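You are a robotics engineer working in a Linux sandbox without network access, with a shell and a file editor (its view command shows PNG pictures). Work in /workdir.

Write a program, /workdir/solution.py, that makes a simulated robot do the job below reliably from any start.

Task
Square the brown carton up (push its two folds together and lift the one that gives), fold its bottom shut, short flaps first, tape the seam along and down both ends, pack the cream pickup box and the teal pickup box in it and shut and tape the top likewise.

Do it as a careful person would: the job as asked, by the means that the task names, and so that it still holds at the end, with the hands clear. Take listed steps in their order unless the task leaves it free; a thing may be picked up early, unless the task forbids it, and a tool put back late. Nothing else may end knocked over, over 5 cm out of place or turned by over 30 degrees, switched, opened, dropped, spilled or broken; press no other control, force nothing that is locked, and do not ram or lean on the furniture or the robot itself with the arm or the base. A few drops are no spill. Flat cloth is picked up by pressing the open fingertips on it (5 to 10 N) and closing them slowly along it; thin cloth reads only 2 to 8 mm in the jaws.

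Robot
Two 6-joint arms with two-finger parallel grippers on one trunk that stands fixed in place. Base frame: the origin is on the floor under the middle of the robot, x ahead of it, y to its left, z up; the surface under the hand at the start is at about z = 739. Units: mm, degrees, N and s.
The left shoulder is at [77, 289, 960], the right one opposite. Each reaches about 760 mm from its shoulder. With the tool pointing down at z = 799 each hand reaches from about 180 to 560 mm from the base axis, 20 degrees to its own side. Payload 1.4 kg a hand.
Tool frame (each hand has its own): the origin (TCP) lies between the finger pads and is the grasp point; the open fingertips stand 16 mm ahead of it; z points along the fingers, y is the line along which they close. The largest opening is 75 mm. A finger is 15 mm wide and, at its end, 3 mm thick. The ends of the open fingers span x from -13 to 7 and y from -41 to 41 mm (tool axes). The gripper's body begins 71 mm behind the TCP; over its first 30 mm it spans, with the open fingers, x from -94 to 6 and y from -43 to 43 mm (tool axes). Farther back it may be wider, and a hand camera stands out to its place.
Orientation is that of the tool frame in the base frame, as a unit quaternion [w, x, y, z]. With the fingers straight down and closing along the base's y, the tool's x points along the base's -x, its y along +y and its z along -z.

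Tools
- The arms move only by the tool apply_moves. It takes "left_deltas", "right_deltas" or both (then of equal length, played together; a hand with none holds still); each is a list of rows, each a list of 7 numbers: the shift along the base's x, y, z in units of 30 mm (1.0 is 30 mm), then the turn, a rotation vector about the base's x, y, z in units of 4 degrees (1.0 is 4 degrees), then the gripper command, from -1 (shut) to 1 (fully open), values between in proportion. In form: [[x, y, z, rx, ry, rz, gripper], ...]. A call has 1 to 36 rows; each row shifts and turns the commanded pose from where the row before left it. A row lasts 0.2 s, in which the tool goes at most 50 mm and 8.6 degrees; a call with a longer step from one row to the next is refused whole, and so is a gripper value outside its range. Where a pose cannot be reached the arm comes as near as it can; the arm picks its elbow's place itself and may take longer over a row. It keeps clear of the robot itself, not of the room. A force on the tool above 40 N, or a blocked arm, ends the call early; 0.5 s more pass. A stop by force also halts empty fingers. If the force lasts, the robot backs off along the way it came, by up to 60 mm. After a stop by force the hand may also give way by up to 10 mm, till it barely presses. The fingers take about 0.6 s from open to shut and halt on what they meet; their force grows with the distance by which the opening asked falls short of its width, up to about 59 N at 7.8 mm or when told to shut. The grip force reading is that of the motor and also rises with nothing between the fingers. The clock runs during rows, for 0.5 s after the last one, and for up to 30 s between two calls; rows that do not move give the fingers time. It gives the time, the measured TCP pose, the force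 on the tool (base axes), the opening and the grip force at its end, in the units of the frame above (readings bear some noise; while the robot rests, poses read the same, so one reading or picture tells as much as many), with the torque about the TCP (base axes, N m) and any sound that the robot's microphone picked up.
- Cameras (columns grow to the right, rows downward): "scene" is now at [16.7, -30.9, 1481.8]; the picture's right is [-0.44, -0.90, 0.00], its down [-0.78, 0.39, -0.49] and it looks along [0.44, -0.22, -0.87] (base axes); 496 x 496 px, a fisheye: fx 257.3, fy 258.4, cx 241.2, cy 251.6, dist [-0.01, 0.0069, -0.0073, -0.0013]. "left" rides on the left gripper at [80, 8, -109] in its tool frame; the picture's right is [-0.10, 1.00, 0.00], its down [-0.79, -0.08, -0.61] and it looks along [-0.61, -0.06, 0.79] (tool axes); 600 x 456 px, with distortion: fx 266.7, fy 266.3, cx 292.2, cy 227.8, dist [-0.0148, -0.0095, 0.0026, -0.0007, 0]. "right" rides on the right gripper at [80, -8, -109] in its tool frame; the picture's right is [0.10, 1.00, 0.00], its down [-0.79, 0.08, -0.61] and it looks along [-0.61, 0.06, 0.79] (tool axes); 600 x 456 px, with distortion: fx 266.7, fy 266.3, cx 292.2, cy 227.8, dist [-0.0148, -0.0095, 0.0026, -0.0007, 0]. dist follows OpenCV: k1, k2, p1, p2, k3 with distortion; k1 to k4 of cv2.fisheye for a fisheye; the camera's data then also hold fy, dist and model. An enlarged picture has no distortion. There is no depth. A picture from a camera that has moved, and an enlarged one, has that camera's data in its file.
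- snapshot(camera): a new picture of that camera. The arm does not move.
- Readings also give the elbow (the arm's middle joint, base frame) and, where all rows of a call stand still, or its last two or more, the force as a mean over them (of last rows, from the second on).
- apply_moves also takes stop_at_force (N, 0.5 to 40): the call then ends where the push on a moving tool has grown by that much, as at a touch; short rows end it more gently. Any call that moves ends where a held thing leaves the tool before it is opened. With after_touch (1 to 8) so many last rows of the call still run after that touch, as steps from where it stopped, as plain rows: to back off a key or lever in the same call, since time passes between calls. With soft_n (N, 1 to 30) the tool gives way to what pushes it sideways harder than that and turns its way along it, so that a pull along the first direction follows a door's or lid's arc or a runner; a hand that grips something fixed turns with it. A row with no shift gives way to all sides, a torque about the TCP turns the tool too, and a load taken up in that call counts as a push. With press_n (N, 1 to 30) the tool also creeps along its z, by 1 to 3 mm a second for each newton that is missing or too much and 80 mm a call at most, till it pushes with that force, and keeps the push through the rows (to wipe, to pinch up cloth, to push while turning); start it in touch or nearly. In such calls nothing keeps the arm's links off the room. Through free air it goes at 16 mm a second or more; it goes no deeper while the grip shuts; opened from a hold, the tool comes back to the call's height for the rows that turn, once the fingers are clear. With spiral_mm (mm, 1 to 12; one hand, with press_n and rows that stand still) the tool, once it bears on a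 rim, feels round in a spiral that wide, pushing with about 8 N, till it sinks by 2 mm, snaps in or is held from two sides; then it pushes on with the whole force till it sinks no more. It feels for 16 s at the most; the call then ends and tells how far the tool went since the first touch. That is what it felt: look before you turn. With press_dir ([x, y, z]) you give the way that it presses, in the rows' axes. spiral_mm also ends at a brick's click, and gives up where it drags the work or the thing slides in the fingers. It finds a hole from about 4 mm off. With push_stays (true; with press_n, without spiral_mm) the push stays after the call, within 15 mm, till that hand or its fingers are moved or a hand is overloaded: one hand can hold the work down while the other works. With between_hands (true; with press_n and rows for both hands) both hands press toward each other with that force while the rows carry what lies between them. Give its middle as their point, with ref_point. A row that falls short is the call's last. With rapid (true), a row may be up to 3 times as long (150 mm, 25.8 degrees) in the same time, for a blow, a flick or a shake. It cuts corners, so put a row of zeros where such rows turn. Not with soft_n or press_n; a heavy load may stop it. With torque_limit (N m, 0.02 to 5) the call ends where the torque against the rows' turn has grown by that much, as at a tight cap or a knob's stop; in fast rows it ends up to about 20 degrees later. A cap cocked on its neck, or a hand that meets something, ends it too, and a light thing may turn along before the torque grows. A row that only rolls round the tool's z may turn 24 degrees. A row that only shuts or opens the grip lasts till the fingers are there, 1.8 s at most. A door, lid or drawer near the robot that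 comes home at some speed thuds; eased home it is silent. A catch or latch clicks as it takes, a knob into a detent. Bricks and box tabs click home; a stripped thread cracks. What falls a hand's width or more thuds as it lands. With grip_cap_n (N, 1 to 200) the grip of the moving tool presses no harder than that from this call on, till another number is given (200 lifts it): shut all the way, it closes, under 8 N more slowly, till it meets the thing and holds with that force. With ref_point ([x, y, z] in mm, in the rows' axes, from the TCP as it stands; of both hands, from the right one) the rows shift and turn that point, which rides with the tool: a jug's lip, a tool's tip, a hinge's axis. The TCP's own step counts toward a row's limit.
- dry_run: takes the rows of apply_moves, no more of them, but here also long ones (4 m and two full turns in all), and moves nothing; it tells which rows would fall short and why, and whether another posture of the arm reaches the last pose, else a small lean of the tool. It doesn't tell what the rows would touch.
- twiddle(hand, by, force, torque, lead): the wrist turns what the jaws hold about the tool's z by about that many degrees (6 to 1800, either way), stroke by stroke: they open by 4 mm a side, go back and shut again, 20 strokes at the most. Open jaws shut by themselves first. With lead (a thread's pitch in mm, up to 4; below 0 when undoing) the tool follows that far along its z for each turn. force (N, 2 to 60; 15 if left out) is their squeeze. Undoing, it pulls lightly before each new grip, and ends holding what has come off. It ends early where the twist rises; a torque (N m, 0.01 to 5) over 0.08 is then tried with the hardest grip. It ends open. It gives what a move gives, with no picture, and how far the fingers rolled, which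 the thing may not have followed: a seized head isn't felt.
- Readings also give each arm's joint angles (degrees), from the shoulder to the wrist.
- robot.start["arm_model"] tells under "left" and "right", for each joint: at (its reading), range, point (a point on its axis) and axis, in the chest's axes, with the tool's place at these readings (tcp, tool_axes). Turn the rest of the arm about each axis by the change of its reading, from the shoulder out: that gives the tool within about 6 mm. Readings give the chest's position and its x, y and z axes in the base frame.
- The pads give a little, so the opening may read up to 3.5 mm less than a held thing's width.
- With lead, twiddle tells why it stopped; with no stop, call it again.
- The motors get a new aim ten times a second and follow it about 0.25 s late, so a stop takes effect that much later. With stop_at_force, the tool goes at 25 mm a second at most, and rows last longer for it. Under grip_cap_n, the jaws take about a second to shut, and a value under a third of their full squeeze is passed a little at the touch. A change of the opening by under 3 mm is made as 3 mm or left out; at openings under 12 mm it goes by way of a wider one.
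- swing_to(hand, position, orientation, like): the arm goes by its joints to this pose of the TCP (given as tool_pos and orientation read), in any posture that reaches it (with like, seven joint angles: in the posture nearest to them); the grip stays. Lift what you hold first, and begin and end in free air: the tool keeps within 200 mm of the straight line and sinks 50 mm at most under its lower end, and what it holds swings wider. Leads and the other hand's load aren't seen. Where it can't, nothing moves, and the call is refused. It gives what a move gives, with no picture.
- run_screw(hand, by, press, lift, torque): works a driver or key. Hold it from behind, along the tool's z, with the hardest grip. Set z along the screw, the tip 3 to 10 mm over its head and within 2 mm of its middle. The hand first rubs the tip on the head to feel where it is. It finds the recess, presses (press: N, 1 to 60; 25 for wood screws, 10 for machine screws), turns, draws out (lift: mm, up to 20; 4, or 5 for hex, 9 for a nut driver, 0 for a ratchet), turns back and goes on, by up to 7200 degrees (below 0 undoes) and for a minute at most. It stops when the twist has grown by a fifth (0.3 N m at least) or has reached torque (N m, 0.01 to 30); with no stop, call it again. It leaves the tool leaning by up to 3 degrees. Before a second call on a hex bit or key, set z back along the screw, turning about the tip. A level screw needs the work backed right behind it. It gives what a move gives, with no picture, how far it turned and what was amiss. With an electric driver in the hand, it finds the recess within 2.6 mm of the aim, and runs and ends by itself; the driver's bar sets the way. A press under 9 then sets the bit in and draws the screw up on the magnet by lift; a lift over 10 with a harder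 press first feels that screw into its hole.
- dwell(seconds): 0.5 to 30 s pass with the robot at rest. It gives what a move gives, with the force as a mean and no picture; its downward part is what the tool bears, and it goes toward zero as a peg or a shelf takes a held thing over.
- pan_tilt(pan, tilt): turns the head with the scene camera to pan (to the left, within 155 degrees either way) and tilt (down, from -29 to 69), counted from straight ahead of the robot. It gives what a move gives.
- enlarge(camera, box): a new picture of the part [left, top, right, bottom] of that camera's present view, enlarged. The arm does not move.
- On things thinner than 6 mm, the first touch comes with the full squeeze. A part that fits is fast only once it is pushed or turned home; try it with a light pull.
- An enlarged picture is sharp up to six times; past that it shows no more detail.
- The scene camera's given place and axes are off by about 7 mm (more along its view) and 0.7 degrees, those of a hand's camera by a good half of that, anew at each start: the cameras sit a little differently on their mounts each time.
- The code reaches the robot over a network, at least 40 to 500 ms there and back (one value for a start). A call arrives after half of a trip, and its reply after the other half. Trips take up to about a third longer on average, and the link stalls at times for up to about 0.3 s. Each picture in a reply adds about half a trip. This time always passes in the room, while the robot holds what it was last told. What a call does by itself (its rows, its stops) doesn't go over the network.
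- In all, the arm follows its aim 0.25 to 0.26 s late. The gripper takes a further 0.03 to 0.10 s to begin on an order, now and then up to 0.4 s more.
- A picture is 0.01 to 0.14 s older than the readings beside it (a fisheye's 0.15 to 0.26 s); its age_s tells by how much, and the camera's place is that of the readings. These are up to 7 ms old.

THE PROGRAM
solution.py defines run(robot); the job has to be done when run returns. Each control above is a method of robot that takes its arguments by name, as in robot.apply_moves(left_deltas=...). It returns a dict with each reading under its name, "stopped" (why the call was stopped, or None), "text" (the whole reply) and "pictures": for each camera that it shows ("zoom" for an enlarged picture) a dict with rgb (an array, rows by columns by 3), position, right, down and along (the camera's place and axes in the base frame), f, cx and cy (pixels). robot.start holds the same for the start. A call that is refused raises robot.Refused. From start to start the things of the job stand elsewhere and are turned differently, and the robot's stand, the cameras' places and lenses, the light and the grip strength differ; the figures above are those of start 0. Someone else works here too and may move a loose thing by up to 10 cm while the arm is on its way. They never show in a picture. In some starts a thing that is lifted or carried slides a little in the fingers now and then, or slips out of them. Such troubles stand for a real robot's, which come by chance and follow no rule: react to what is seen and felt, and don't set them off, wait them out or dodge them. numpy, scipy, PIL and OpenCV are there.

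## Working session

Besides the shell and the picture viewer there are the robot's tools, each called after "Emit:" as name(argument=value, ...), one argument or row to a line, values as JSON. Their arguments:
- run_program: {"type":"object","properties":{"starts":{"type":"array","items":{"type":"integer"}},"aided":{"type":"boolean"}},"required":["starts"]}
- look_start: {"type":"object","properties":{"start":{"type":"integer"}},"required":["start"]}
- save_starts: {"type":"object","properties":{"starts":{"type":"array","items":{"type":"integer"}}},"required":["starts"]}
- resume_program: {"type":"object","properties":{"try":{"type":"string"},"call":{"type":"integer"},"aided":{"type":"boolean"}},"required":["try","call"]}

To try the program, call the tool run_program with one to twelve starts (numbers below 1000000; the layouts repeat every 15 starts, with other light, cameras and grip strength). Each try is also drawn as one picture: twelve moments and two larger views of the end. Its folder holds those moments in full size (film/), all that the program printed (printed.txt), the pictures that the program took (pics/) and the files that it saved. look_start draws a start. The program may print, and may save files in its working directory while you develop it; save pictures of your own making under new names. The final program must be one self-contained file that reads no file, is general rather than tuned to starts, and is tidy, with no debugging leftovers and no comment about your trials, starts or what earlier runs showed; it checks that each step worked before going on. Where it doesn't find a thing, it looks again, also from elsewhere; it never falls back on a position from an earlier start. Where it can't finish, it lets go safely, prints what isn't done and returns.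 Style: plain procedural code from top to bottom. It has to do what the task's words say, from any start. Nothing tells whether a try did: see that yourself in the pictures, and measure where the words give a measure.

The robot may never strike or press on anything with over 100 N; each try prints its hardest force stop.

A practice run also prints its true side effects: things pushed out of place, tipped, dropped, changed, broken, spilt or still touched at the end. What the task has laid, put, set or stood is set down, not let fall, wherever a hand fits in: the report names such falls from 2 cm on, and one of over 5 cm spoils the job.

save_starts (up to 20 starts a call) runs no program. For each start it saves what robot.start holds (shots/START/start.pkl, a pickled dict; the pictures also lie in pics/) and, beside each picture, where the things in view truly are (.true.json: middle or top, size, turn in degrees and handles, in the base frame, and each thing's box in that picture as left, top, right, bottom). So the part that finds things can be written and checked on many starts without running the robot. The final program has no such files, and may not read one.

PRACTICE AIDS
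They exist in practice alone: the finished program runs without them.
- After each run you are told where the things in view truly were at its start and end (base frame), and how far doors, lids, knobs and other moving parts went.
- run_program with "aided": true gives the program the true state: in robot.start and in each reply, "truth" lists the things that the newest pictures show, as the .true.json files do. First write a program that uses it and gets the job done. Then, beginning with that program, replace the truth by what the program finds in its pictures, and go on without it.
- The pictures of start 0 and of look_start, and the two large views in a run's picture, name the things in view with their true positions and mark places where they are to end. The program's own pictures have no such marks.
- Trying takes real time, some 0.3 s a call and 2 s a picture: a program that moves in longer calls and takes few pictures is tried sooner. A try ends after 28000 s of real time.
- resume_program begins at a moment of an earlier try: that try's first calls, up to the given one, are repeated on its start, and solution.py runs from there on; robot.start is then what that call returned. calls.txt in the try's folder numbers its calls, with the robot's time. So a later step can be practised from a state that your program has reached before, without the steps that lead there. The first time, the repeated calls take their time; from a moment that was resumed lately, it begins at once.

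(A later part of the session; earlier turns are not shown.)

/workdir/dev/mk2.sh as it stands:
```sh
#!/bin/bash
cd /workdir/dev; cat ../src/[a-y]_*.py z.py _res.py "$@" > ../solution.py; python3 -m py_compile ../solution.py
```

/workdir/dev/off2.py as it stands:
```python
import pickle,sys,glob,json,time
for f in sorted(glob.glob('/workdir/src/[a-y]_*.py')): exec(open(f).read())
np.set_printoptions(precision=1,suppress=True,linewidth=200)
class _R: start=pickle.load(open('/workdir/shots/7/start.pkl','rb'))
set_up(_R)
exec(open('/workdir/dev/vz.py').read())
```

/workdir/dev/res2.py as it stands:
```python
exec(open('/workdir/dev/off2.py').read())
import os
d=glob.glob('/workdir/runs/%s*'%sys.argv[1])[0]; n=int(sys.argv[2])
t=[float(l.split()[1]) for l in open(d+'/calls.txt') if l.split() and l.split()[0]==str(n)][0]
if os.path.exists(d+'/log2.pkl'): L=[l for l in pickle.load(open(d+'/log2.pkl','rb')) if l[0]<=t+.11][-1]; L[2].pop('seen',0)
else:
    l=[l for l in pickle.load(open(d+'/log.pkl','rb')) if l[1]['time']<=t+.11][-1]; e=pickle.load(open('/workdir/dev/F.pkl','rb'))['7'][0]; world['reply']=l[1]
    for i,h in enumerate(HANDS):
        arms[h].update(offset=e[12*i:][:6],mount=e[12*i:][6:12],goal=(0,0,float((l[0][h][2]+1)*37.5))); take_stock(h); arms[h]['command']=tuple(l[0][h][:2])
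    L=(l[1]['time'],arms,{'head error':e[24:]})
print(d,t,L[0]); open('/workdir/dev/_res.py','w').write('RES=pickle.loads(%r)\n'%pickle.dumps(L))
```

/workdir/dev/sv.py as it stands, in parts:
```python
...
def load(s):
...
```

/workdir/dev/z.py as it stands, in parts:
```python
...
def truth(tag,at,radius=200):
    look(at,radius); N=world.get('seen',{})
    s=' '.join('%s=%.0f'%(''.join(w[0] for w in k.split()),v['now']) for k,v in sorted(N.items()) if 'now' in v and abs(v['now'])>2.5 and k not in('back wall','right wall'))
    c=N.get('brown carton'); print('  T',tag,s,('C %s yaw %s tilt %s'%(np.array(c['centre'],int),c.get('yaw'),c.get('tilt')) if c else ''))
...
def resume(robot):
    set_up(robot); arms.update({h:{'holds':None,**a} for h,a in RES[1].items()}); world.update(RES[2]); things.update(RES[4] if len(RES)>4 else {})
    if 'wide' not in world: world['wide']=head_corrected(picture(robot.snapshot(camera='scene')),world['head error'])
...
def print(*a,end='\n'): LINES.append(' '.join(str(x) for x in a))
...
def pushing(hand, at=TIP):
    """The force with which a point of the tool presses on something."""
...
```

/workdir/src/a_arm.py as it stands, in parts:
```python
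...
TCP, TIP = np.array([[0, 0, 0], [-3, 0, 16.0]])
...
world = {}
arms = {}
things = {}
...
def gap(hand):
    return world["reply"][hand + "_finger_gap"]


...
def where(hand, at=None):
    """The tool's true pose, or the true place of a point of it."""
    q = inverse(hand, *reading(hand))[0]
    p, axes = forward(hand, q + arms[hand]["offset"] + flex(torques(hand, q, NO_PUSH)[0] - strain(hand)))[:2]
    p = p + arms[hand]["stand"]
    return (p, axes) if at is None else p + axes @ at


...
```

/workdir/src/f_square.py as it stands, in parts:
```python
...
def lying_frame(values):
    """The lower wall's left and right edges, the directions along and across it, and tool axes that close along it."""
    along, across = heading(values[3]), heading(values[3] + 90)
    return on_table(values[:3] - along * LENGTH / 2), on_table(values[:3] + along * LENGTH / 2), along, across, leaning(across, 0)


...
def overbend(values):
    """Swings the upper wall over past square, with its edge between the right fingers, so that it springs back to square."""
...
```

Emit:
run_program(
  starts=[0,2,3,6,10,11,13,14],
  aided=true,
)

```text
start 0: the program ran to its end; ended at 929 s after 450 calls; force stops 0; side effects: none; picture: runs/081_start0/film.png
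truly, at the start (base frame, mm): cream pickup box middle [268.0, -190.0, 757.0], turned 6.0 degrees; brown carton inside top [262.0, 121.0, 812.0], turned -74.0 degrees; teal pickup box middle [415.0, -280.0, 757.0], turned 2.0 degrees; brown carton left wall middle [292.0, 161.0, 747.0], turned to 2.0 degrees (shut 90.0, open 0.0); brown carton left top flap middle [367.0, 182.0, 747.0], turned to 0.0 degrees (shut 90.0, open 0.0); brown carton front top flap middle [379.0, 154.0, 740.0], turned to 0.0 degrees (shut 90.0, open 0.0); brown carton left bottom flap middle [218.0, 140.0, 747.0], turned to 0.0 degrees (shut 90.0, open 0.0); brown carton front bottom flap middle [222.0, 110.0, 740.0], turned to 0.0 degrees (shut 90.0, open 0.0); brown carton back wall middle [338.0, -3.0, 749.0], turned to 178.0 degrees (shut 90.0, open 0.0); brown carton back top flap middle [417.0, 19.0, 749.0], turned to 0.0 degrees (shut 90.0, open 0.0); brown carton right wall middle [346.0, -32.0, 743.0], turned to 2.0 degrees (shut 90.0, open 0.0); brown carton right bottom flap middle [272.0, -53.0, 743.0], turned to -0.0 degrees (shut 90.0, open 0.0); brown carton back bottom flap middle [260.0, -25.0, 749.0], turned to 0.0 degrees (shut 90.0, open 0.0); brown carton right top flap middle [421.0, -11.0, 743.0], turned to -0.0 degrees (shut 90.0, open 0.0); carton leaflet middle [603.0, 64.0, 871.0], turned -92.0 degrees; green jack plug middle [474.0, -506.0, 781.0], turned -91.0 degrees
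truly, at the end (base frame, mm): brown carton middle [401.0, 0.0, 786.0], turned -152.0 degrees; red tape gun middle [424.0, 395.0, 768.0], turned -4.0 degrees; green jack plug middle [474.0, -506.0, 781.0], turned -91.0 degrees; brown carton back top flap middle [351.0, 96.0, 832.0], turned to 90.4 degrees (shut 90.0, open 0.0); yellow jack plug middle [473.0, -566.0, 781.0], turned -91.0 degrees; brown carton left top flap middle [426.0, 95.0, 828.0], turned to 90.0 degrees (shut 90.0, open 0.0); brown carton back wall middle [335.0, 127.0, 786.0], turned to 89.4 degrees (shut 90.0, open 0.0); brown carton left wall middle [458.0, 111.0, 786.0], turned to 90.6 degrees (shut 90.0, open 0.0); red jack plug middle [472.0, -626.0, 781.0], turned -91.0 degrees; brown carton front top flap middle [384.0, 31.0, 832.0], turned to 90.0 degrees (shut 90.0, open 0.0); brown carton back bottom flap middle [351.0, 96.0, 740.0], turned to 90.0 degrees (shut 90.0, open 0.0); brown carton right top flap middle [309.0, 32.0, 825.0], turned to 93.9 degrees (shut 90.0, open 0.0); carton leaflet middle [605.0, 64.0, 871.0], turned -92.0 degrees; brown carton right wall middle [278.0, 16.0, 786.0], turned to 90.6 degrees (shut 90.0, open 0.0); brown carton right bottom flap middle [310.0, 32.0, 744.0], turned to 89.7 degrees (shut 90.0, open 0.0)
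truly, parts that move: brown carton left wall turns from 90 (shut) to 0 (open) degrees: 2 at the start, 2 to 135 on the way, 90.6 at the end; brown carton left top flap turns from 90 (shut) to 0 (open) degrees: 0 at the start, -16.5 to 128.7 on the way, 90 at the end; brown carton front top flap turns from 90 (shut) to 0 (open) degrees: 0 at the start, -1.9 to 90.3 on the way, 90 at the end; brown carton left bottom flap turns from 90 (shut) to 0 (open) degrees: 0 at the start, 0 to 169 on the way, 89.7 at the end; brown carton front bottom flap turns from 90 (shut) to 0 (open) degrees: 0 at the start, 0 to 90.7 on the way, 90 at the end; brown carton back wall turns from 90 (shut) to 0 (open) degrees: 178 at the start, 45 to 178 on the way, 89.4 at the end; brown carton back top flap turns from 90 (shut) to 0 (open) degrees: 0 at the start, 0 to 90.4 on the way, 90.4 at the end; brown carton right wall turns from 90 (shut) to 0 (open) degrees: 2 at the start, 2 to 135 on the way, 90.6 at the end
['The carton is packed, and its bottom and top are shut and taped.']

start 2: the program ran to its end; ended at 715 s after 400 calls; force stops 1, the hardest at 40 N; side effects: none; picture: runs/081_start2/film.png
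truly, at the start (base frame, mm): brown carton middle [443.0, 168.0, 743.0], turned -96.0 degrees; cream pickup box middle [421.0, -252.0, 760.0], turned -9.0 degrees; brown carton inside top [404.0, 172.0, 815.0], turned -96.0 degrees; teal pickup box middle [476.0, -116.0, 760.0], turned 0.0 degrees; red jack plug middle [631.0, -499.0, 784.0], turned -85.0 degrees; yellow jack plug middle [626.0, -439.0, 784.0], turned -85.0 degrees; red tape gun middle [449.0, 524.0, 771.0], turned 9.0 degrees; green jack plug middle [621.0, -380.0, 784.0], turned -85.0 degrees; brown carton left bottom flap middle [369.0, 206.0, 750.0], turned to 0.0 degrees (shut 90.0, open 0.0); brown carton front bottom flap middle [362.0, 176.0, 743.0], turned to 0.0 degrees (shut 90.0, open 0.0); brown carton left wall middle [446.0, 198.0, 750.0], turned to 2.0 degrees (shut 90.0, open 0.0)
truly, at the end (base frame, mm): brown carton middle [356.0, 124.0, 858.0], turned -148.0 degrees; cream pickup box middle [409.0, -291.0, 760.0], turned -9.0 degrees; brown carton inside top [395.0, 63.0, 898.0], turned -148.0 degrees; teal pickup box middle [541.0, -254.0, 760.0], turned 0.0 degrees; red tape gun middle [453.0, 456.0, 771.0], turned -35.0 degrees; brown carton front bottom flap middle [375.0, 93.0, 903.0], turned to 90.6 degrees (shut 90.0, open 0.0); brown carton left bottom flap middle [450.0, 98.0, 897.0], turned to 94.0 degrees (shut 90.0, open 0.0); brown carton left wall middle [480.0, 117.0, 858.0], turned to 89.3 degrees (shut 90.0, open 0.0); green jack plug middle [621.0, -380.0, 784.0], turned -85.0 degrees; brown carton front top flap middle [357.0, 123.0, 777.0], turned to 1.1 degrees (shut 90.0, open 0.0); yellow jack plug middle [626.0, -439.0, 784.0], turned -85.0 degrees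; brown carton back bottom flap middle [413.0, 31.0, 904.0], turned to 90.4 degrees (shut 90.0, open 0.0); brown carton left top flap middle [480.0, 117.0, 781.0], turned to 0.2 degrees (shut 90.0, open 0.0); brown carton right bottom flap middle [338.0, 27.0, 898.0], turned to 93.0 degrees (shut 90.0, open 0.0); red jack plug middle [631.0, -499.0, 784.0], turned -85.0 degrees; brown carton right wall middle [308.0, 8.0, 858.0], turned to 89.3 degrees (shut 90.0, open 0.0)
truly, parts that move: brown carton left bottom flap turns from 90 (shut) to 0 (open) degrees: 0 at the start, 0 to 168.5 on the way, 94 at the end; brown carton front bottom flap turns from 90 (shut) to 0 (open) degrees: 0 at the start, 0 to 90.6 on the way, 90.6 at the end; brown carton left wall turns from 90 (shut) to 0 (open) degrees: 2 at the start, 2 to 135 on the way, 89.3 at the end; brown carton left top flap turns from 90 (shut) to 0 (open) degrees: 0 at the start, 0 to 0.2 on the way, 0.2 at the end; brown carton front top flap turns from 90 (shut) to 0 (open) degrees: 0 at the start, -2.5 to 1.2 on the way, 1.1 at the end; brown carton back bottom flap turns from 90 (shut) to 0 (open) degrees: 0 at the start, -1.3 to 90.5 on the way, 90.4 at the end; brown carton back wall turns from 90 (shut) to 0 (open) degrees: 178 at the start, 45 to 178 on the way, 90.7 at the end; brown carton right bottom flap turns from 90 (shut) to 0 (open) degrees: -0 at the start, -0.1 to 168.5 on the way, 93 at the end
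['Stopped, because the cream box was lost from sight. Not done: packing the boxes; shutting and taping its top; putting the tape gun back.']

start 3: the program ran to its end; ended at 372 s after 182 calls; force stops 0; side effects: none; picture: runs/081_start3/film.png
truly, at the start (base frame, mm): cream pickup box middle [492.0, -196.0, 754.0], turned 138.0 degrees; brown carton inside top [461.0, 150.0, 811.0], turned -139.0 degrees; teal pickup box middle [496.0, -328.0, 754.0], turned -53.0 degrees; brown carton back bottom flap middle [328.0, 90.0, 748.0], turned to 0.0 degrees (shut 90.0, open 0.0); brown carton back wall middle [381.0, 29.0, 748.0], turned to 178.0 degrees (shut 90.0, open 0.0); brown carton front bottom flap middle [433.0, 182.0, 739.0], turned to 0.0 degrees (shut 90.0, open 0.0); brown carton left bottom flap middle [459.0, 199.0, 745.0], turned to 0.0 degrees (shut 90.0, open 0.0); brown carton back top flap middle [435.0, -33.0, 748.0], turned to 0.0 degrees (shut 90.0, open 0.0); brown carton right top flap middle [409.0, -49.0, 741.0], turned to -0.0 degrees (shut 90.0, open 0.0); brown carton left wall middle [510.0, 140.0, 745.0], turned to 2.0 degrees (shut 90.0, open 0.0); yellow jack plug middle [564.0, -523.0, 779.0], turned -84.0 degrees; green jack plug middle [558.0, -463.0, 779.0], turned -84.0 degrees; red jack plug middle [570.0, -582.0, 779.0], turned -84.0 degrees; brown carton front top flap middle [540.0, 59.0, 739.0], turned to 0.0 degrees (shut 90.0, open 0.0); brown carton left top flap middle [560.0, 82.0, 745.0], turned to 0.0 degrees (shut 90.0, open 0.0); red tape gun middle [347.0, 443.0, 766.0], turned -17.0 degrees
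truly, at the end (base frame, mm): brown carton middle [419.0, 216.0, 739.0], turned -91.0 degrees; cream pickup box middle [555.0, -257.0, 754.0], turned 137.0 degrees; brown carton inside top [380.0, 217.0, 811.0], turned -91.0 degrees; teal pickup box middle [496.0, -328.0, 754.0], turned -53.0 degrees; red tape gun middle [352.0, 431.0, 766.0], turned -8.0 degrees; brown carton left bottom flap middle [343.0, 250.0, 759.0], turned to 0.1 degrees (shut 90.0, open 0.0); brown carton left wall middle [420.0, 248.0, 759.0], turned to 13.7 degrees (shut 90.0, open 0.0); brown carton left top flap middle [497.0, 246.0, 759.0], turned to 0.1 degrees (shut 90.0, open 0.0); brown carton front bottom flap middle [338.0, 218.0, 739.0], turned to 0.0 degrees (shut 90.0, open 0.0); green jack plug middle [558.0, -463.0, 779.0], turned -84.0 degrees; brown carton front top flap middle [501.0, 214.0, 739.0], turned to 0.2 degrees (shut 90.0, open 0.0); yellow jack plug middle [564.0, -523.0, 779.0], turned -84.0 degrees; brown carton back bottom flap middle [335.0, 82.0, 776.0], turned to 0.0 degrees (shut 90.0, open 0.0); brown carton back wall middle [416.0, 80.0, 776.0], turned to 166.3 degrees (shut 90.0, open 0.0); red jack plug middle [570.0, -582.0, 779.0], turned -84.0 degrees; brown carton back top flap middle [497.0, 78.0, 776.0], turned to 0.0 degrees (shut 90.0, open 0.0)
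truly, parts that move: brown carton back bottom flap turns from 90 (shut) to 0 (open) degrees: 0 at the start, 0 to 0 on the way, 0 at the end; brown carton back wall turns from 90 (shut) to 0 (open) degrees: 178 at the start, 123 to 178 on the way, 166.3 at the end; brown carton front bottom flap turns from 90 (shut) to 0 (open) degrees: 0 at the start, 0 to 0 on the way, 0 at the end; brown carton left bottom flap turns from 90 (shut) to 0 (open) degrees: 0 at the start, 0 to 0.1 on the way, 0.1 at the end; brown carton back top flap turns from 90 (shut) to 0 (open) degrees: 0 at the start, 0 to 0 on the way, 0 at the end; brown carton right top flap turns from 90 (shut) to 0 (open) degrees: -0 at the start, -0 to -0 on the way, -0 at the end; brown carton left wall turns from 90 (shut) to 0 (open) degrees: 2 at the start, 2 to 57 on the way, 13.7 at the end; brown carton front top flap turns from 90 (shut) to 0 (open) degrees: 0 at the start, 0 to 0.3 on the way, 0.2 at the end
['Stopped, because the gun could not be gripped. Not done: squaring the carton; shutting and taping its bottom; packing the boxes; shutting and taping its top; putting the tape gun back.']

start 6: the program ran to its end; ended at 337 s after 192 calls; force stops 0; side effects: none; picture: runs/081_start6/film.png
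truly, at the start (base frame, mm): cream pickup box middle [389.0, -229.0, 766.0], turned -162.0 degrees; brown carton inside top [372.0, 163.0, 822.0], turned -76.0 degrees; teal pickup box middle [500.0, -225.0, 766.0], turned 55.0 degrees; brown carton left bottom flap middle [328.0, 184.0, 756.0], turned to 0.0 degrees (shut 90.0, open 0.0); brown carton front bottom flap middle [331.0, 153.0, 750.0], turned to 0.0 degrees (shut 90.0, open 0.0); brown carton left wall middle [403.0, 202.0, 756.0], turned to 2.0 degrees (shut 90.0, open 0.0); brown carton back bottom flap middle [364.0, 17.0, 759.0], turned to 0.0 degrees (shut 90.0, open 0.0); brown carton left top flap middle [478.0, 220.0, 756.0], turned to 0.0 degrees (shut 90.0, open 0.0); brown carton back wall middle [443.0, 37.0, 759.0], turned to 178.0 degrees (shut 90.0, open 0.0); brown carton right bottom flap middle [375.0, -11.0, 753.0], turned to -0.0 degrees (shut 90.0, open 0.0); brown carton front top flap middle [489.0, 192.0, 750.0], turned to 0.0 degrees (shut 90.0, open 0.0); brown carton right wall middle [450.0, 7.0, 753.0], turned to 2.0 degrees (shut 90.0, open 0.0); red jack plug middle [561.0, -473.0, 790.0], turned -88.0 degrees; yellow jack plug middle [558.0, -413.0, 790.0], turned -88.0 degrees; green jack plug middle [556.0, -353.0, 790.0], turned -88.0 degrees; brown carton back top flap middle [522.0, 56.0, 759.0], turned to 0.0 degrees (shut 90.0, open 0.0)
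truly, at the end (base frame, mm): brown carton middle [418.0, 53.0, 750.0], turned -91.0 degrees; cream pickup box middle [333.0, -264.0, 766.0], turned -162.0 degrees; brown carton inside top [378.0, 53.0, 822.0], turned -91.0 degrees; teal pickup box middle [522.0, -267.0, 766.0], turned 55.0 degrees; red tape gun middle [400.0, 487.0, 777.0], turned -28.0 degrees; green jack plug middle [556.0, -353.0, 790.0], turned -88.0 degrees; yellow jack plug middle [558.0, -413.0, 790.0], turned -88.0 degrees; red jack plug middle [561.0, -473.0, 790.0], turned -88.0 degrees; brown carton right bottom flap middle [338.0, -116.0, 758.0], turned to 0.7 degrees (shut 90.0, open 0.0); brown carton right wall middle [415.0, -117.0, 757.0], turned to 5.8 degrees (shut 90.0, open 0.0); brown carton back bottom flap middle [334.0, -85.0, 768.0], turned to -0.1 degrees (shut 90.0, open 0.0); brown carton back wall middle [415.0, -86.0, 768.0], turned to 174.2 degrees (shut 90.0, open 0.0); brown carton right top flap middle [492.0, -118.0, 758.0], turned to 1.1 degrees (shut 90.0, open 0.0); brown carton left bottom flap middle [341.0, 85.0, 762.0], turned to -0.9 degrees (shut 90.0, open 0.0); brown carton left wall middle [418.0, 83.0, 761.0], turned to 5.8 degrees (shut 90.0, open 0.0); brown carton back top flap middle [497.0, -88.0, 769.0], turned to -1.2 degrees (shut 90.0, open 0.0)
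truly, parts that move: brown carton left bottom flap turns from 90 (shut) to 0 (open) degrees: 0 at the start, -0.9 to 0 on the way, -0.9 at the end; brown carton front bottom flap turns from 90 (shut) to 0 (open) degrees: 0 at the start, 0 to 1 on the way, 1 at the end; brown carton left wall turns from 90 (shut) to 0 (open) degrees: 2 at the start, 2 to 61.7 on the way, 5.8 at the end; brown carton back bottom flap turns from 90 (shut) to 0 (open) degrees: 0 at the start, -0.1 to 0 on the way, -0.1 at the end; brown carton left top flap turns from 90 (shut) to 0 (open) degrees: 0 at the start, -0.7 to 0 on the way, -0.7 at the end; brown carton back wall turns from 90 (shut) to 0 (open) degrees: 178 at the start, 118.3 to 178 on the way, 174.2 at the end; brown carton right bottom flap turns from 90 (shut) to 0 (open) degrees: -0 at the start, -0 to 0.8 on the way, 0.7 at the end; brown carton front top flap turns from 90 (shut) to 0 (open) degrees: 0 at the start, 0 to 0.6 on the way, 0.6 at the end
['Stopped, because the cream box was lost from sight. Not done: squaring the carton; shutting and taping its bottom; packing the boxes; shutting and taping its top; putting the tape gun back.']

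start 10: the program ran to its end; ended at 1301 s after 603 calls; force stops 1, the hardest at 40 N; side effects: none; picture: runs/081_start10/film.png
truly, at the start (base frame, mm): brown carton middle [469.0, 242.0, 736.0], turned -109.0 degrees; cream pickup box middle [462.0, -88.0, 752.0], turned -40.0 degrees; brown carton inside top [431.0, 255.0, 808.0], turned -109.0 degrees; teal pickup box middle [635.0, -79.0, 752.0], turned -175.0 degrees; red jack plug middle [593.0, -466.0, 776.0], turned -88.0 degrees; yellow jack plug middle [590.0, -406.0, 776.0], turned -88.0 degrees; red tape gun middle [497.0, 569.0, 763.0], turned -2.0 degrees; brown carton left bottom flap middle [405.0, 295.0, 742.0], turned to 0.0 degrees (shut 90.0, open 0.0); brown carton front bottom flap middle [392.0, 268.0, 736.0], turned to 0.0 degrees (shut 90.0, open 0.0); brown carton left wall middle [478.0, 270.0, 742.0], turned to 2.0 degrees (shut 90.0, open 0.0)
truly, at the end (base frame, mm): brown carton middle [430.0, 5.0, 782.0], turned -146.0 degrees; green jack plug middle [588.0, -346.0, 776.0], turned -88.0 degrees; brown carton back top flap middle [374.0, 97.0, 827.0], turned to 90.4 degrees (shut 90.0, open 0.0); yellow jack plug middle [590.0, -406.0, 776.0], turned -88.0 degrees; brown carton left top flap middle [446.0, 104.0, 824.0], turned to 90.0 degrees (shut 90.0, open 0.0); brown carton back wall middle [354.0, 127.0, 782.0], turned to 88.0 degrees (shut 90.0, open 0.0); red jack plug middle [593.0, -466.0, 776.0], turned -88.0 degrees; brown carton left wall middle [476.0, 123.0, 782.0], turned to 92.0 degrees (shut 90.0, open 0.0); red tape gun middle [495.0, 573.0, 763.0], turned -2.0 degrees; brown carton front top flap middle [410.0, 34.0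, 827.0], turned to 90.3 degrees (shut 90.0, open 0.0); brown carton right top flap middle [338.0, 28.0, 821.0], turned to 93.5 degrees (shut 90.0, open 0.0); brown carton right wall middle [308.0, 9.0, 782.0], turned to 92.0 degrees (shut 90.0, open 0.0)
truly, parts that move: brown carton left bottom flap turns from 90 (shut) to 0 (open) degrees: 0 at the start, 0 to 168.9 on the way, 89.7 at the end; brown carton front bottom flap turns from 90 (shut) to 0 (open) degrees: 0 at the start, 0 to 90.5 on the way, 90 at the end; brown carton left wall turns from 90 (shut) to 0 (open) degrees: 2 at the start, 2 to 135 on the way, 92 at the end; brown carton left top flap turns from 90 (shut) to 0 (open) degrees: 0 at the start, -2.8 to 130.3 on the way, 90 at the end; brown carton back bottom flap turns from 90 (shut) to 0 (open) degrees: 0 at the start, -1.3 to 90.5 on the way, 90 at the end; brown carton front top flap turns from 90 (shut) to 0 (open) degrees: 0 at the start, -2.3 to 90.3 on the way, 90.3 at the end; brown carton back wall turns from 90 (shut) to 0 (open) degrees: 178 at the start, 45 to 178 on the way, 88 at the end; brown carton right bottom flap turns from 90 (shut) to 0 (open) degrees: -0 at the start, -0 to 168.2 on the way, 89.7 at the end
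['The carton is packed, and its bottom and top are shut and taped.']

start 11: the program ran to its end; ended at 1141 s after 516 calls; force stops 1, the hardest at 40 N; side effects: none; picture: runs/081_start11/film.png
truly, at the start (base frame, mm): cream pickup box middle [391.0, -1.0, 760.0], turned -2.0 degrees; brown carton inside top [371.0, 292.0, 817.0], turned -88.0 degrees; teal pickup box middle [495.0, -67.0, 760.0], turned -79.0 degrees; brown carton left bottom flap middle [332.0, 321.0, 752.0], turned to 0.0 degrees (shut 90.0, open 0.0); brown carton front bottom flap middle [329.0, 290.0, 745.0], turned to 0.0 degrees (shut 90.0, open 0.0); brown carton left wall middle [409.0, 323.0, 752.0], turned to 2.0 degrees (shut 90.0, open 0.0); brown carton back bottom flap middle [333.0, 151.0, 754.0], turned to 0.0 degrees (shut 90.0, open 0.0); brown carton left top flap middle [487.0, 325.0, 752.0], turned to 0.0 degrees (shut 90.0, open 0.0); brown carton front top flap middle [492.0, 295.0, 745.0], turned to 0.0 degrees (shut 90.0, open 0.0); brown carton back wall middle [414.0, 153.0, 754.0], turned to 178.0 degrees (shut 90.0, open 0.0); brown carton right bottom flap middle [338.0, 121.0, 748.0], turned to -0.0 degrees (shut 90.0, open 0.0); yellow jack plug middle [567.0, -383.0, 785.0], turned -88.0 degrees; green jack plug middle [565.0, -323.0, 785.0], turned -88.0 degrees; red jack plug middle [568.0, -443.0, 785.0], turned -88.0 degrees; red tape gun middle [427.0, 550.0, 772.0], turned -8.0 degrees; brown carton back top flap middle [495.0, 155.0, 754.0], turned to 0.0 degrees (shut 90.0, open 0.0)
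truly, at the end (base frame, mm): brown carton middle [434.0, 1.0, 791.0], turned -152.0 degrees; yellow jack plug middle [567.0, -383.0, 785.0], turned -88.0 degrees; green jack plug middle [565.0, -323.0, 785.0], turned -88.0 degrees; red jack plug middle [568.0, -443.0, 785.0], turned -88.0 degrees; red tape gun middle [424.0, 555.0, 772.0], turned -9.0 degrees; brown carton back top flap middle [385.0, 97.0, 836.0], turned to 90.4 degrees (shut 90.0, open 0.0); brown carton back wall middle [368.0, 128.0, 791.0], turned to 89.0 degrees (shut 90.0, open 0.0); brown carton left top flap middle [459.0, 97.0, 833.0], turned to 90.0 degrees (shut 90.0, open 0.0); brown carton left wall middle [490.0, 113.0, 791.0], turned to 91.0 degrees (shut 90.0, open 0.0); brown carton front top flap middle [417.0, 32.0, 837.0], turned to 89.8 degrees (shut 90.0, open 0.0); brown carton right top flap middle [343.0, 32.0, 828.0], turned to 97.9 degrees (shut 90.0, open 0.0); brown carton back bottom flap middle [385.0, 97.0, 745.0], turned to 90.0 degrees (shut 90.0, open 0.0); brown carton right wall middle [311.0, 16.0, 791.0], turned to 91.0 degrees (shut 90.0, open 0.0); brown carton right bottom flap middle [343.0, 32.0, 749.0], turned to 89.7 degrees (shut 90.0, open 0.0)
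truly, parts that move: brown carton left bottom flap turns from 90 (shut) to 0 (open) degrees: 0 at the start, 0 to 168.9 on the way, 89.7 at the end; brown carton front bottom flap turns from 90 (shut) to 0 (open) degrees: 0 at the start, 0 to 90.7 on the way, 90 at the end; brown carton left wall turns from 90 (shut) to 0 (open) degrees: 2 at the start, 2 to 135 on the way, 91 at the end; brown carton back bottom flap turns from 90 (shut) to 0 (open) degrees: 0 at the start, -1.2 to 90.5 on the way, 90 at the end; brown carton left top flap turns from 90 (shut) to 0 (open) degrees: 0 at the start, -3.6 to 131 on the way, 90 at the end; brown carton front top flap turns from 90 (shut) to 0 (open) degrees: 0 at the start, -1.2 to 90.3 on the way, 89.8 at the end; brown carton back wall turns from 90 (shut) to 0 (open) degrees: 178 at the start, 45 to 178 on the way, 89 at the end; brown carton right bottom flap turns from 90 (shut) to 0 (open) degrees: -0 at the start, -0 to 169.2 on the way, 89.7 at the end
['The carton is packed, and its bottom and top are shut and taped.']

start 13: the program ran to its end; ended at 1106 s after 543 calls; force stops 1, the hardest at 43 N; side effects: none; picture: runs/081_start13/film.png
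truly, at the start (base frame, mm): brown carton middle [457.0, 133.0, 735.0], turned -88.0 degrees; cream pickup box middle [262.0, -175.0, 751.0], turned 126.0 degrees; brown carton inside top [417.0, 132.0, 807.0], turned -88.0 degrees; teal pickup box middle [430.0, -233.0, 751.0], turned -36.0 degrees; red tape gun middle [407.0, 404.0, 762.0], turned -18.0 degrees; brown carton right bottom flap middle [384.0, -39.0, 737.0], turned to -0.0 degrees (shut 90.0, open 0.0); brown carton back bottom flap middle [380.0, -9.0, 744.0], turned to 0.0 degrees (shut 90.0, open 0.0); brown carton right wall middle [462.0, -37.0, 737.0], turned to 2.0 degrees (shut 90.0, open 0.0); brown carton back wall middle [461.0, -7.0, 744.0], turned to 178.0 degrees (shut 90.0, open 0.0); brown carton back top flap middle [542.0, -5.0, 744.0], turned to 0.0 degrees (shut 90.0, open 0.0); green jack plug middle [517.0, -456.0, 775.0], turned -88.0 degrees; brown carton front bottom flap middle [376.0, 131.0, 735.0], turned to 0.0 degrees (shut 90.0, open 0.0); yellow jack plug middle [519.0, -516.0, 775.0], turned -88.0 degrees; brown carton left bottom flap middle [379.0, 161.0, 741.0], turned to 0.0 degrees (shut 90.0, open 0.0); brown carton left wall middle [456.0, 163.0, 741.0], turned to 2.0 degrees (shut 90.0, open 0.0); brown carton front top flap middle [538.0, 135.0, 735.0], turned to 0.0 degrees (shut 90.0, open 0.0)
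truly, at the end (base frame, mm): brown carton middle [441.0, 10.0, 781.0], turned -136.0 degrees; cream pickup box middle [434.0, 45.0, 758.0], turned -137.0 degrees; teal pickup box middle [363.0, 99.0, 767.0], turned 46.0 degrees; red tape gun middle [354.0, 427.0, 762.0], turned -25.0 degrees; brown carton back top flap middle [339.0, 110.0, 862.0], turned to 1.4 degrees (shut 90.0, open 0.0); green jack plug middle [517.0, -456.0, 775.0], turned -88.0 degrees; brown carton left top flap middle [440.0, 107.0, 835.0], turned to 68.6 degrees (shut 90.0, open 0.0); yellow jack plug middle [519.0, -516.0, 775.0], turned -88.0 degrees; brown carton left wall middle [464.0, 131.0, 781.0], turned to 88.1 degrees (shut 90.0, open 0.0); brown carton back wall middle [339.0, 111.0, 781.0], turned to 91.9 degrees (shut 90.0, open 0.0); red jack plug middle [521.0, -576.0, 775.0], turned -88.0 degrees; brown carton left bottom flap middle [439.0, 105.0, 739.0], turned to 89.7 degrees (shut 90.0, open 0.0); brown carton front top flap middle [441.0, 11.0, 862.0], turned to 1.5 degrees (shut 90.0, open 0.0); brown carton right top flap middle [339.0, 13.0, 837.0], turned to 65.6 degrees (shut 90.0, open 0.0); brown carton back bottom flap middle [363.0, 85.0, 735.0], turned to 90.0 degrees (shut 90.0, open 0.0); brown carton front bottom flap middle [417.0, 36.0, 735.0], turned to 90.0 degrees (shut 90.0, open 0.0)
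truly, parts that move: brown carton right bottom flap turns from 90 (shut) to 0 (open) degrees: -0 at the start, -0 to 168.8 on the way, 89.7 at the end; brown carton back bottom flap turns from 90 (shut) to 0 (open) degrees: 0 at the start, -1.2 to 90.5 on the way, 90 at the end; brown carton right wall turns from 90 (shut) to 0 (open) degrees: 2 at the start, 2 to 135 on the way, 88.1 at the end; brown carton back wall turns from 90 (shut) to 0 (open) degrees: 178 at the start, 45 to 178 on the way, 91.9 at the end; brown carton back top flap turns from 90 (shut) to 0 (open) degrees: 0 at the start, 0 to 5.5 on the way, 1.4 at the end; brown carton front bottom flap turns from 90 (shut) to 0 (open) degrees: 0 at the start, 0 to 90.5 on the way, 90 at the end; brown carton left bottom flap turns from 90 (shut) to 0 (open) degrees: 0 at the start, 0 to 168.5 on the way, 89.7 at the end; brown carton left wall turns from 90 (shut) to 0 (open) degrees: 2 at the start, 2 to 135 on the way, 88.1 at the end
['Stopped, because the long flaps would not stay folded. Not done: shutting and taping its top; putting the tape gun back.']

start 14: the program ran to its end; ended at 773 s after 441 calls; force stops 1, the hardest at 40 N; side effects: none; picture: runs/081_start14/film.png
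truly, at the start (base frame, mm): cream pickup box middle [401.0, -122.0, 747.0], turned 26.0 degrees; brown carton inside top [316.0, 193.0, 804.0], turned -104.0 degrees; teal pickup box middle [493.0, -18.0, 747.0], turned 155.0 degrees; brown carton right wall middle [312.0, 19.0, 734.0], turned to 2.0 degrees (shut 90.0, open 0.0); brown carton right top flap middle [387.0, -1.0, 734.0], turned to -0.0 degrees (shut 90.0, open 0.0); brown carton back wall middle [320.0, 48.0, 741.0], turned to 178.0 degrees (shut 90.0, open 0.0); brown carton back top flap middle [399.0, 28.0, 741.0], turned to 0.0 degrees (shut 90.0, open 0.0); brown carton right bottom flap middle [237.0, 38.0, 734.0], turned to -0.0 degrees (shut 90.0, open 0.0); brown carton back bottom flap middle [241.0, 68.0, 741.0], turned to 0.0 degrees (shut 90.0, open 0.0); brown carton left bottom flap middle [287.0, 232.0, 738.0], turned to 0.0 degrees (shut 90.0, open 0.0); brown carton left wall middle [362.0, 213.0, 738.0], turned to 2.0 degrees (shut 90.0, open 0.0); brown carton front bottom flap middle [276.0, 204.0, 732.0], turned to 0.0 degrees (shut 90.0, open 0.0); brown carton left top flap middle [437.0, 193.0, 738.0], turned to 0.0 degrees (shut 90.0, open 0.0); brown carton front top flap middle [433.0, 163.0, 732.0], turned to 0.0 degrees (shut 90.0, open 0.0); green jack plug middle [521.0, -378.0, 772.0], turned -92.0 degrees; red tape gun middle [469.0, 512.0, 759.0], turned -22.0 degrees
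truly, at the end (base frame, mm): brown carton middle [356.0, 100.0, 847.0], turned -148.0 degrees; cream pickup box middle [338.0, -274.0, 747.0], turned 27.0 degrees; brown carton inside top [395.0, 40.0, 886.0], turned -148.0 degrees; teal pickup box middle [582.0, -250.0, 747.0], turned 156.0 degrees; green jack plug middle [521.0, -378.0, 772.0], turned -92.0 degrees; yellow jack plug middle [519.0, -438.0, 772.0], turned -92.0 degrees; brown carton front bottom flap middle [372.0, 76.0, 914.0], turned to 53.3 degrees (shut 90.0, open 0.0); red jack plug middle [517.0, -498.0, 772.0], turned -92.0 degrees; brown carton left bottom flap middle [452.0, 75.0, 886.0], turned to 93.5 degrees (shut 90.0, open 0.0); brown carton left wall middle [482.0, 94.0, 847.0], turned to 90.5 degrees (shut 90.0, open 0.0); red tape gun middle [627.0, 385.0, 759.0], turned -168.0 degrees; brown carton front top flap middle [357.0, 100.0, 765.0], turned to 0.8 degrees (shut 90.0, open 0.0); brown carton back bottom flap middle [419.0, 3.0, 915.0], turned to 51.0 degrees (shut 90.0, open 0.0); brown carton left top flap middle [482.0, 94.0, 769.0], turned to -0.4 degrees (shut 90.0, open 0.0); brown carton right bottom flap middle [339.0, 5.0, 887.0], turned to 92.8 degrees (shut 90.0, open 0.0); brown carton back wall middle [434.0, -20.0, 847.0], turned to 89.5 degrees (shut 90.0, open 0.0)
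truly, parts that move: brown carton right wall turns from 90 (shut) to 0 (open) degrees: 2 at the start, 2 to 91.9 on the way, 90.5 at the end; brown carton right top flap turns from 90 (shut) to 0 (open) degrees: -0 at the start, -0 to 0.4 on the way, 0.3 at the end; brown carton back wall turns from 90 (shut) to 0 (open) degrees: 178 at the start, 45 to 178 on the way, 89.5 at the end; brown carton back top flap turns from 90 (shut) to 0 (open) degrees: 0 at the start, 0 to 9.3 on the way, 2 at the end; brown carton right bottom flap turns from 90 (shut) to 0 (open) degrees: -0 at the start, -0.1 to 168.3 on the way, 92.8 at the end; brown carton back bottom flap turns from 90 (shut) to 0 (open) degrees: 0 at the start, -1.3 to 87.1 on the way, 51 at the end; brown carton left bottom flap turns from 90 (shut) to 0 (open) degrees: 0 at the start, -0.7 to 169.6 on the way, 93.5 at the end; brown carton left wall turns from 90 (shut) to 0 (open) degrees: 2 at the start, 2 to 135 on the way, 90.5 at the end
['Stopped, because the gun could not be put in its place. Not done: shutting and taping its bottom; packing the boxes; shutting and taping its top; putting the tape gun back.']
```

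```bash
cd /workdir/dev; python3 dg.py 081
```

```text
081_start0 mv:gun@46 mv:cream@115 slide@142 part@168 ob@208 up@255 SHORT@283 c@309 long@330 hold@373 r r r rr rr rr r r S T41 T15 c@498 c@518 c@540 in:cream@564 in:teal@604 SHORT@639 c@664 trap@686 long@735 hold@782 r r r r rr rr r r rSrS T32 T14 mv:gun@910
081_start2 mv:gun@41 mv:cream@104 mv:teal@126 
   !! t142 stopped in row 7 (right hand): held thing left tool  | 
   !!! back_out t142 an arm stopped in row 7 (right hand): held thing left th | mv:teal@148 slide@173 part@198 ob@235 slide@280 part@322 ob@354 
   !! t381 stopped in row 4 (right hand): force on tool passed its limit at 40 N  | 
   !!! back_out t381 an arm stopped in row 4 (right hand): force on tool | slide@393 ob@435 up@471 SHORT@498 c@522 long@543 hold@584 r r r r rr rr rr 
   !!! reach (-7, 'left', 2, ([ 5., 60., 21., 61., -72.,  1.])) [('run_roller', 1848), ('run_roller', 1524)] | 
   !! t661 left hand : row 11  can't take that pose from this posture; short by 5 mm and 1 degrees) | r r 
   !!! reach (-5, 'left', 3, ([ 2., 49., 21., 64., -64., 10.])) [('tape_seam', 1585), ('lay_tape', 1556)] | S T35 T22 Stopped, because the cream box was lost from sight. Not done: packing  
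   !!! back_out t713 cream box was lost from sight |
081_start3 mv:gun@60 mv:cream@132 slide@163 part@195 ob@242 mv:gun@297 
   !! t320 left hand : row 3  would meet robot's body; short by 8 mm and 0 degrees) | 
   !! t328 left hand : row 3  would meet robot's body; short by 6 mm and 0 degrees) | 
   !! t337 left hand : row 3  would meet robot's body; short by 10 mm and 0 degrees) | 
   !! t346 left hand : row 3  would meet robot's body; short by 11 mm and 0 degrees) | 
   !! t354 left hand : row 3  would meet robot's body; short by 7 mm and 0 degrees) | 
   !! t363 left hand : row 3  would meet robot's body; short by 5 mm and 0 degrees) | Stopped, because the gun could not be gripped. Not done: squaring the  
   !!! back_out t365 gun could not be gripped |
081_start6 mv:gun@49 mv:cream@113 mv:teal@138 slide@164 part@191 ob@232 <thud> slide@280 Stopped, because the cream box was lost from sight. Not done: squaring 
   !!! back_out t335 cream box was lost from sight |
081_start10 mv:gun@52 mv:cream@118 mv:teal@146 slide@197 part@225 ob@267 
   !! t297 stopped in row 2 (right hand): force on tool passed its limit at 40 N  | 
   !!! back_out t297 an arm stopped in row 2 (right hand): force on tool | slide@310 ob@359 up@400 SHORT@429 c@456 long@478 hold@522 r r r r rr rr rr r r S T43 T27 c@653 c@676 c@699 in:cream@724 in:teal@767 SHORT@806 c@828 trap@851 trap@897 c@946 long@966 c@1012 long@1036 c@1081 long@1104 hold@1149 rSrSr r r rrr rr r r r rSr S T36 T22 mv:gun@1278
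081_start11 mv:gun@53 mv:teal@118 mv:cream@154 slide@185 part@214 ob@257 
   !! t286 stopped in row 2 (right hand): force on tool passed its limit at 40 N  | 
   !!! back_out t286 an arm stopped in row 2 (right hand): force on tool | slide@299 ob@352 up@391 SHORT@420 c@447 long@469 hold@514 r r r r rr rr r r r S T36 T29 c@648 c@671 c@694 in:cream@720 in:teal@764 SHORT@804 
   !!! back_out t808 carton has moved | c@821 SHORT@842 c@868 trap@891 long@939 hold@986 r Sr r r rr rr rr r r SrS T35 T31 mv:gun@1118
081_start13 mv:gun@45 mv:teal@109 mv:cream@133 slide@159 part@184 ob@223 up@269 SHORT@297 c@323 long@345 hold@387 r r r r rr rrr rr r r S T41 T21 c@512 c@533 c@555 in:cream@580 in:teal@620 
   !! t649 stopped in row 7 (right hand): held thing left tool  | 
   !!! back_out t649 an arm stopped in row 7 (right hand): held thing left th | SHORT@670 c@692 trap@714 trap@760 c@809 trap@831 trap@876 trap@923 trap@971 trap@1019 long@1066 
   !! t1089 stopped in row 1 (left hand): force on tool passed its limit at 43 N  | 
   !!! back_out t1089 an arm stopped in row 1 (left hand): force on tool p | Stopped, because the long flaps would not stay folded. Not done: shutt 
   !!! back_out t1100 long flaps would not stay folded |
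081_start14 mv:gun@41 mv:cream@102 mv:teal@127 slide@156 part@181 ob@218 <thud> slide@263 part@304 ob@336 <thud> slide@379 part@420 ob@452 
   !! t477 stopped in row 2 (right hand): force on tool passed its limit at 40 N  | 
   !!! back_out t477 an arm stopped in row 2 (right hand): force on tool | slide@489 ob@531 up@568 SHORT@594 c@618 long@639 hold@679 <thud> 
   !! t714 stopped in row 8 (left hand): held thing left tool  | 
   !!! back_out t714 an arm stopped in row 8 (left hand): held thing left the | T[-2,-2,0,1,0,-2,-4,-1,0,0,-9,-5,-3,-5,-3,-2] mv:gun@725 
   !!! back_out t725 gun is out of reach | mv:gun@757 
   !!! back_out t757 gun is out of reach | mv:gun@759 
   !!! back_out t759 gun is out of reach | mv:gun@762 
   !!! back_out t762 gun is out of reach | mv:gun@765 
   !!! back_out t765 gun is out of reach | mv:gun@767 
   !!! back_out t767 gun is out of reach | Stopped, because the gun could not be put in its place. Not done: shut 
   !!! back_out t770 gun could not be put in its place |
```

```bash
cd /workdir/dev; cat lg2.py; for s in 2 3 6 10 11 14 0 13; do echo "== $s"; awk '/part_layers/{f=1} /raise_near/{f=0} f' ../runs/081_start$s/lines.txt | grep -E "^>|lying_car|stopped|thud" | awk '/^>/{printf "%s@%s ",$3,$2; n=0; next} /lying_car/{n++; if(n==2) printf "[%s %s %s %s] ",$4,$5,$7,$8; next} {printf "!%s ",$3}'; echo; done
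```

```text
exec(open('/workdir/dev/off2.py').read())
d=sorted(glob.glob('/workdir/runs/%s*'%sys.argv[1]))[-1]; t0,t1=map(float,sys.argv[2:4])
for t,a,w,r,*_ in pickle.load(open(d+'/log2.pkl','rb')):
    if t0<=t<=t1:
        arms.update(a); world['reply']=r
        print(t,*[x for h in (sys.argv[4:] or HANDS) for x in (h[0],where(h,TIP).round(),'err',(where(h)[0]-a[h]['goal'][0]).round(),'F',pushing(h).round(),gap(h))])
== 2
part_layers@t198 [417 57 -92 19] overbend@t235 [428 214 -95 11] slide@t280 [413 50 -92 11] part_layers@t322 [414 53 -92 23] overbend@t354 !stopped !t381 [433 161 -93 26] slide@t393 [414 58 -89 26] overbend@t435 [424 47 -89 91] 
== 3
part_layers@t195 [415 57 -91 20] overbend@t242 [420 210 -91 14] carry@t297 
== 6
part_layers@t191 [415 57 -91 20] overbend@t232 !heard: [427 181 -92 9] slide@t280 [410 53 -91 9] 
== 10
part_layers@t225 [415 53 -90 21] overbend@t267 !stopped !t297 [434 143 -89 35] slide@t310 [415 57 -89 35] overbend@t359 [415 50 -89 91] 
== 11
part_layers@t214 [413 56 -89 19] overbend@t257 !stopped !t286 [429 146 -89 33] slide@t299 [414 55 -90 33] overbend@t352 [420 45 -90 91] 
== 14
part_layers@t181 [413 56 -90 22] overbend@t218 !heard: [430 213 -92 8] slide@t263 [409 53 -90 8] part_layers@t304 [411 58 -90 22] overbend@t336 !heard: [411 215 -93 11] slide@t379 [411 52 -91 11] part_layers@t420 [413 56 -92 20] overbend@t452 !stopped !t477 [439 173 -91 37] slide@t489 [417 55 -89 37] overbend@t531 [418 49 -90 91] 
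== 0
part_layers@t168 [348 58 -89 24] overbend@t208 [357 43 -90 94] 
== 13
part_layers@t184 [416 58 -90 19] overbend@t223 [425 47 -90 90] 
```

```bash
cd /workdir/dev; cat > ob.py <<'E'
exec(open('/workdir/dev/off2.py').read())
d=sorted(glob.glob('/workdir/runs/%s'%sys.argv[1]))[-1]; t0,t1=map(float,sys.argv[2:4]); last=0; v=None
for t,a,w,r,th in pickle.load(open(d+'/log2.pkl','rb')):
    if t0<=t<=t1 and t>last+.3:
        arms.update(a); world.update(w); world['reply']=r; last=t
        if v is None: v=th['carton']; print(v)
        fold,piv,al,ac,_=lying_frame(v); B=np.array([al,ac,Z]); g=gap('right')
        tip=B@(where('right',TIP+Y*g/2)-piv); oth=B@(where('right',TIP-Y*g/2)-piv)
        print(int(t),'L',(B@(where('left',TIP)-fold)).round(),(B@pushing('left')).round(),'R+',tip[[0,2]].round(),'R-',oth[[0,2]].round(),'F',(B@pushing('right')).round(),int(g))
E
python3 ob.py 081_start3 245 275; python3 ob.py 081_start10 270 298
```

```text
[415.3  56.6 737.1 -91.3  20.3]
258 L [-22.  -7.  48.] [-1.  0.  1.] R+ [106. 103.] R- [145.  81.] F [1. 0. 1.] 44
262 L [-17.   2.  11.] [-0.  0. -0.] R+ [102.  60.] R- [140.  38.] F [-1. -0. -1.] 44
264 L [-17.   6.   3.] [ 5.  0. -7.] R+ [102.  60.] R- [140.  38.] F [-1. -0. -1.] 44
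266 L [-16.   6.   3.] [ 7.  0. -7.] R+ [71. 88.] R- [110.  66.] F [-2. -0. -1.] 44
268 L [-16.   6.   3.] [ 8.  0. -7.] R+ [ 39. 114.] R- [78. 92.] F [-2. -0.  1.] 44
269 L [-15.   6.   3.] [ 9.  0. -7.] R+ [  9. 135.] R- [ 52. 110.] F [-4. -0. -3.] 50
271 L [-15.   6.   3.] [10.  0. -6.] R+ [-15. 151.] R- [ 37. 123.] F [-9. -0. -9.] 59
273 L [-15.   6.   2.] [10.  0. -6.] R+ [-36. 164.] R- [ 23. 136.] F [-13.  -0. -17.] 66
275 L [-15.   6.   2.] [ 7. -0. -6.] R+ [-46. 168.] R- [ 22. 143.] F [-14.  -0. -24.] 71
[414.8  52.9 721.9 -90.   21.1]
281 L [-22.  -3.  49.] [-1.  0.  1.] R+ [107. 105.] R- [146.  83.] F [0. 0. 1.] 44
284 L [-16.  -6.   9.] [-0.  1.  0.] R+ [99. 60.] R- [137.  38.] F [ 0. -0.  1.] 44
286 L [-16.  -2.   3.] [ 6.  1. -8.] R+ [99. 60.] R- [137.  38.] F [ 0. -0.  1.] 44
288 L [-16.  -2.   3.] [ 7.  1. -8.] R+ [70. 87.] R- [109.  66.] F [-1.  0.  0.] 44
289 L [-14.  -2.   3.] [ 8.  1. -7.] R+ [ 41. 115.] R- [79. 93.] F [-2.  0.  1.] 44
291 L [-13.  -1.   3.] [ 9.  0. -7.] R+ [  9. 136.] R- [ 52. 111.] F [-3. -0. -1.] 50
292 L [-13.  -1.   3.] [ 9.  0. -7.] R+ [-17. 152.] R- [ 36. 124.] F [-8. -0. -8.] 59
294 L [-13.  -1.   2.] [ 9.  0. -7.] R+ [-43. 164.] R- [ 19. 134.] F [-11.  -0. -15.] 68
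295 L [-13.  -1.   2.] [ 8.  0. -7.] R+ [-63. 170.] R- [  4. 141.] F [-11.  -0. -22.] 72
```

```bash
cd /workdir/dev; python3 ob.py 081_start10 365 395 | tail -8; python3 ob.py 081_start13 228 262 | tail -9; awk '$2>279 && $2<298' ../runs/081_start10/calls.txt | tr '\n' ';'; ls ../runs/081_start10/film ../runs/081_start3/film ../runs/081_start6/film | tr '\n' ' '
```

```text
374 L [-11.   0.   2.] [ 7.  0. -7.] R+ [ 34. 118.] R- [72. 95.] F [ 0. -0.  2.] 44
376 L [-10.   0.   2.] [ 7.  0. -6.] R+ [  4. 134.] R- [ 47. 108.] F [-1. -0. -1.] 50
377 L [-9.  1.  2.] [ 8.  0. -6.] R+ [-32. 146.] R- [ 19. 116.] F [-1. -0. -2.] 58
378 L [-9.  1.  2.] [ 8.  0. -6.] R+ [-72. 148.] R- [-16. 118.] F [-1. -0. -4.] 63
379 L [-9.  1.  2.] [ 6. -0. -6.] R+ [-97. 144.] R- [-36. 114.] F [ 1. -0. -6.] 67
381 L [-9.  1.  2.] [ 3. -0. -6.] R+ [-117.  135.] R- [-55. 108.] F [ 3. -0. -7.] 67
383 L [-131.    0.  128.] [-0. -1.  0.] R+ [-116.  133.] R- [-54. 107.] F [ 3. -0. -7.] 67
387 L [-131.    0.  128.] [-0. -0.  0.] R+ [-123.  107.] R- [-49.  91.] F [ -1.  -0. -19.] 74
242 L [-15.  -1.   3.] [ 7.  1. -8.] R+ [70. 89.] R- [109.  67.] F [-1. -0. -0.] 44
243 L [-15.  -1.   3.] [ 9.  1. -7.] R+ [ 40. 116.] R- [79. 94.] F [-2. -0.  1.] 44
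244 L [-14.  -1.   3.] [ 9.  1. -7.] R+ [ 10. 134.] R- [ 52. 109.] F [-4. -0. -3.] 49
246 L [-14.  -1.   3.] [10.  1. -7.] R+ [-15. 150.] R- [ 37. 122.] F [-8. -1. -8.] 58
247 L [-14.  -1.   2.] [10.  1. -7.] R+ [-41. 162.] R- [ 20. 133.] F [-12.   0. -15.] 67
249 L [-14.  -1.   2.] [ 8.  1. -7.] R+ [-61. 169.] R- [  5. 140.] F [-12.  -0. -21.] 72
250 L [-14.  -1.   3.] [ 6.  0. -7.] R+ [-109.  145.] R- [-45. 119.] F [-1. -0. -9.] 69
252 L [-132.   -1.  129.] [ 0.  0. -0.] R+ [-112.  143.] R- [-47. 116.] F [-0. -1. -9.] 69
256 L [-132.   -1.  129.] [ 0.  1. -0.] R+ [-130.  109.] R- [-57.  91.] F [ -2.  -0. -19.] 75
145 281.3 s apply_moves;146 281.5 s enlarge;147 284.5 s apply_moves;148 286.9 s apply_moves;149 288.5 s apply_moves;150 289.8 s apply_moves;151 291.2 s apply_moves;152 292.5 s apply_moves;153 294.4 s apply_moves;154 295.7 s apply_moves;155 296.9 s apply_moves;../runs/081_start10/film: 00_0s.png 01_34s.png 02_83s.png 03_124s.png 04_201s.png 05_288s.png 06_445s.png 07_617s.png 08_810s.png 09_953s.png 10_1141s.png 11_1301s.png  ../runs/081_start3/film: 00_0s.png 01_15s.png 02_39s.png 03_56s.png 04_93s.png 05_126s.png 06_150s.png 07_187s.png 08_223s.png 09_265s.png 10_332s.png 11_372s.png  ../runs/081_start6/film: 00_0s.png 01_15s.png 02_38s.png 03_68s.png 04_95s.png 05_114s.png 06_145s.png 07_173s.png 08_208s.png 09_245s.png 10_304s.png 11_337s.png 
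```

```bash
cd /workdir/dev; cat > f17.py <<'E'
def main(robot):
    global move
    resume(robot); m0=move
    def move(*a,**k):
        m0(*a,**k); truth('',things['carton'][:3]+[0,-60,80],190); s=world['seen']; print(*[(n,s[n]['centre']) for n in('right wall','back wall') if n in s])
    overbend(things['carton'])
E
python3 res2.py 081_start10 145; ./mk2.sh f17.py
```

```text
/workdir/runs/081_start10 281.3 281.3
```

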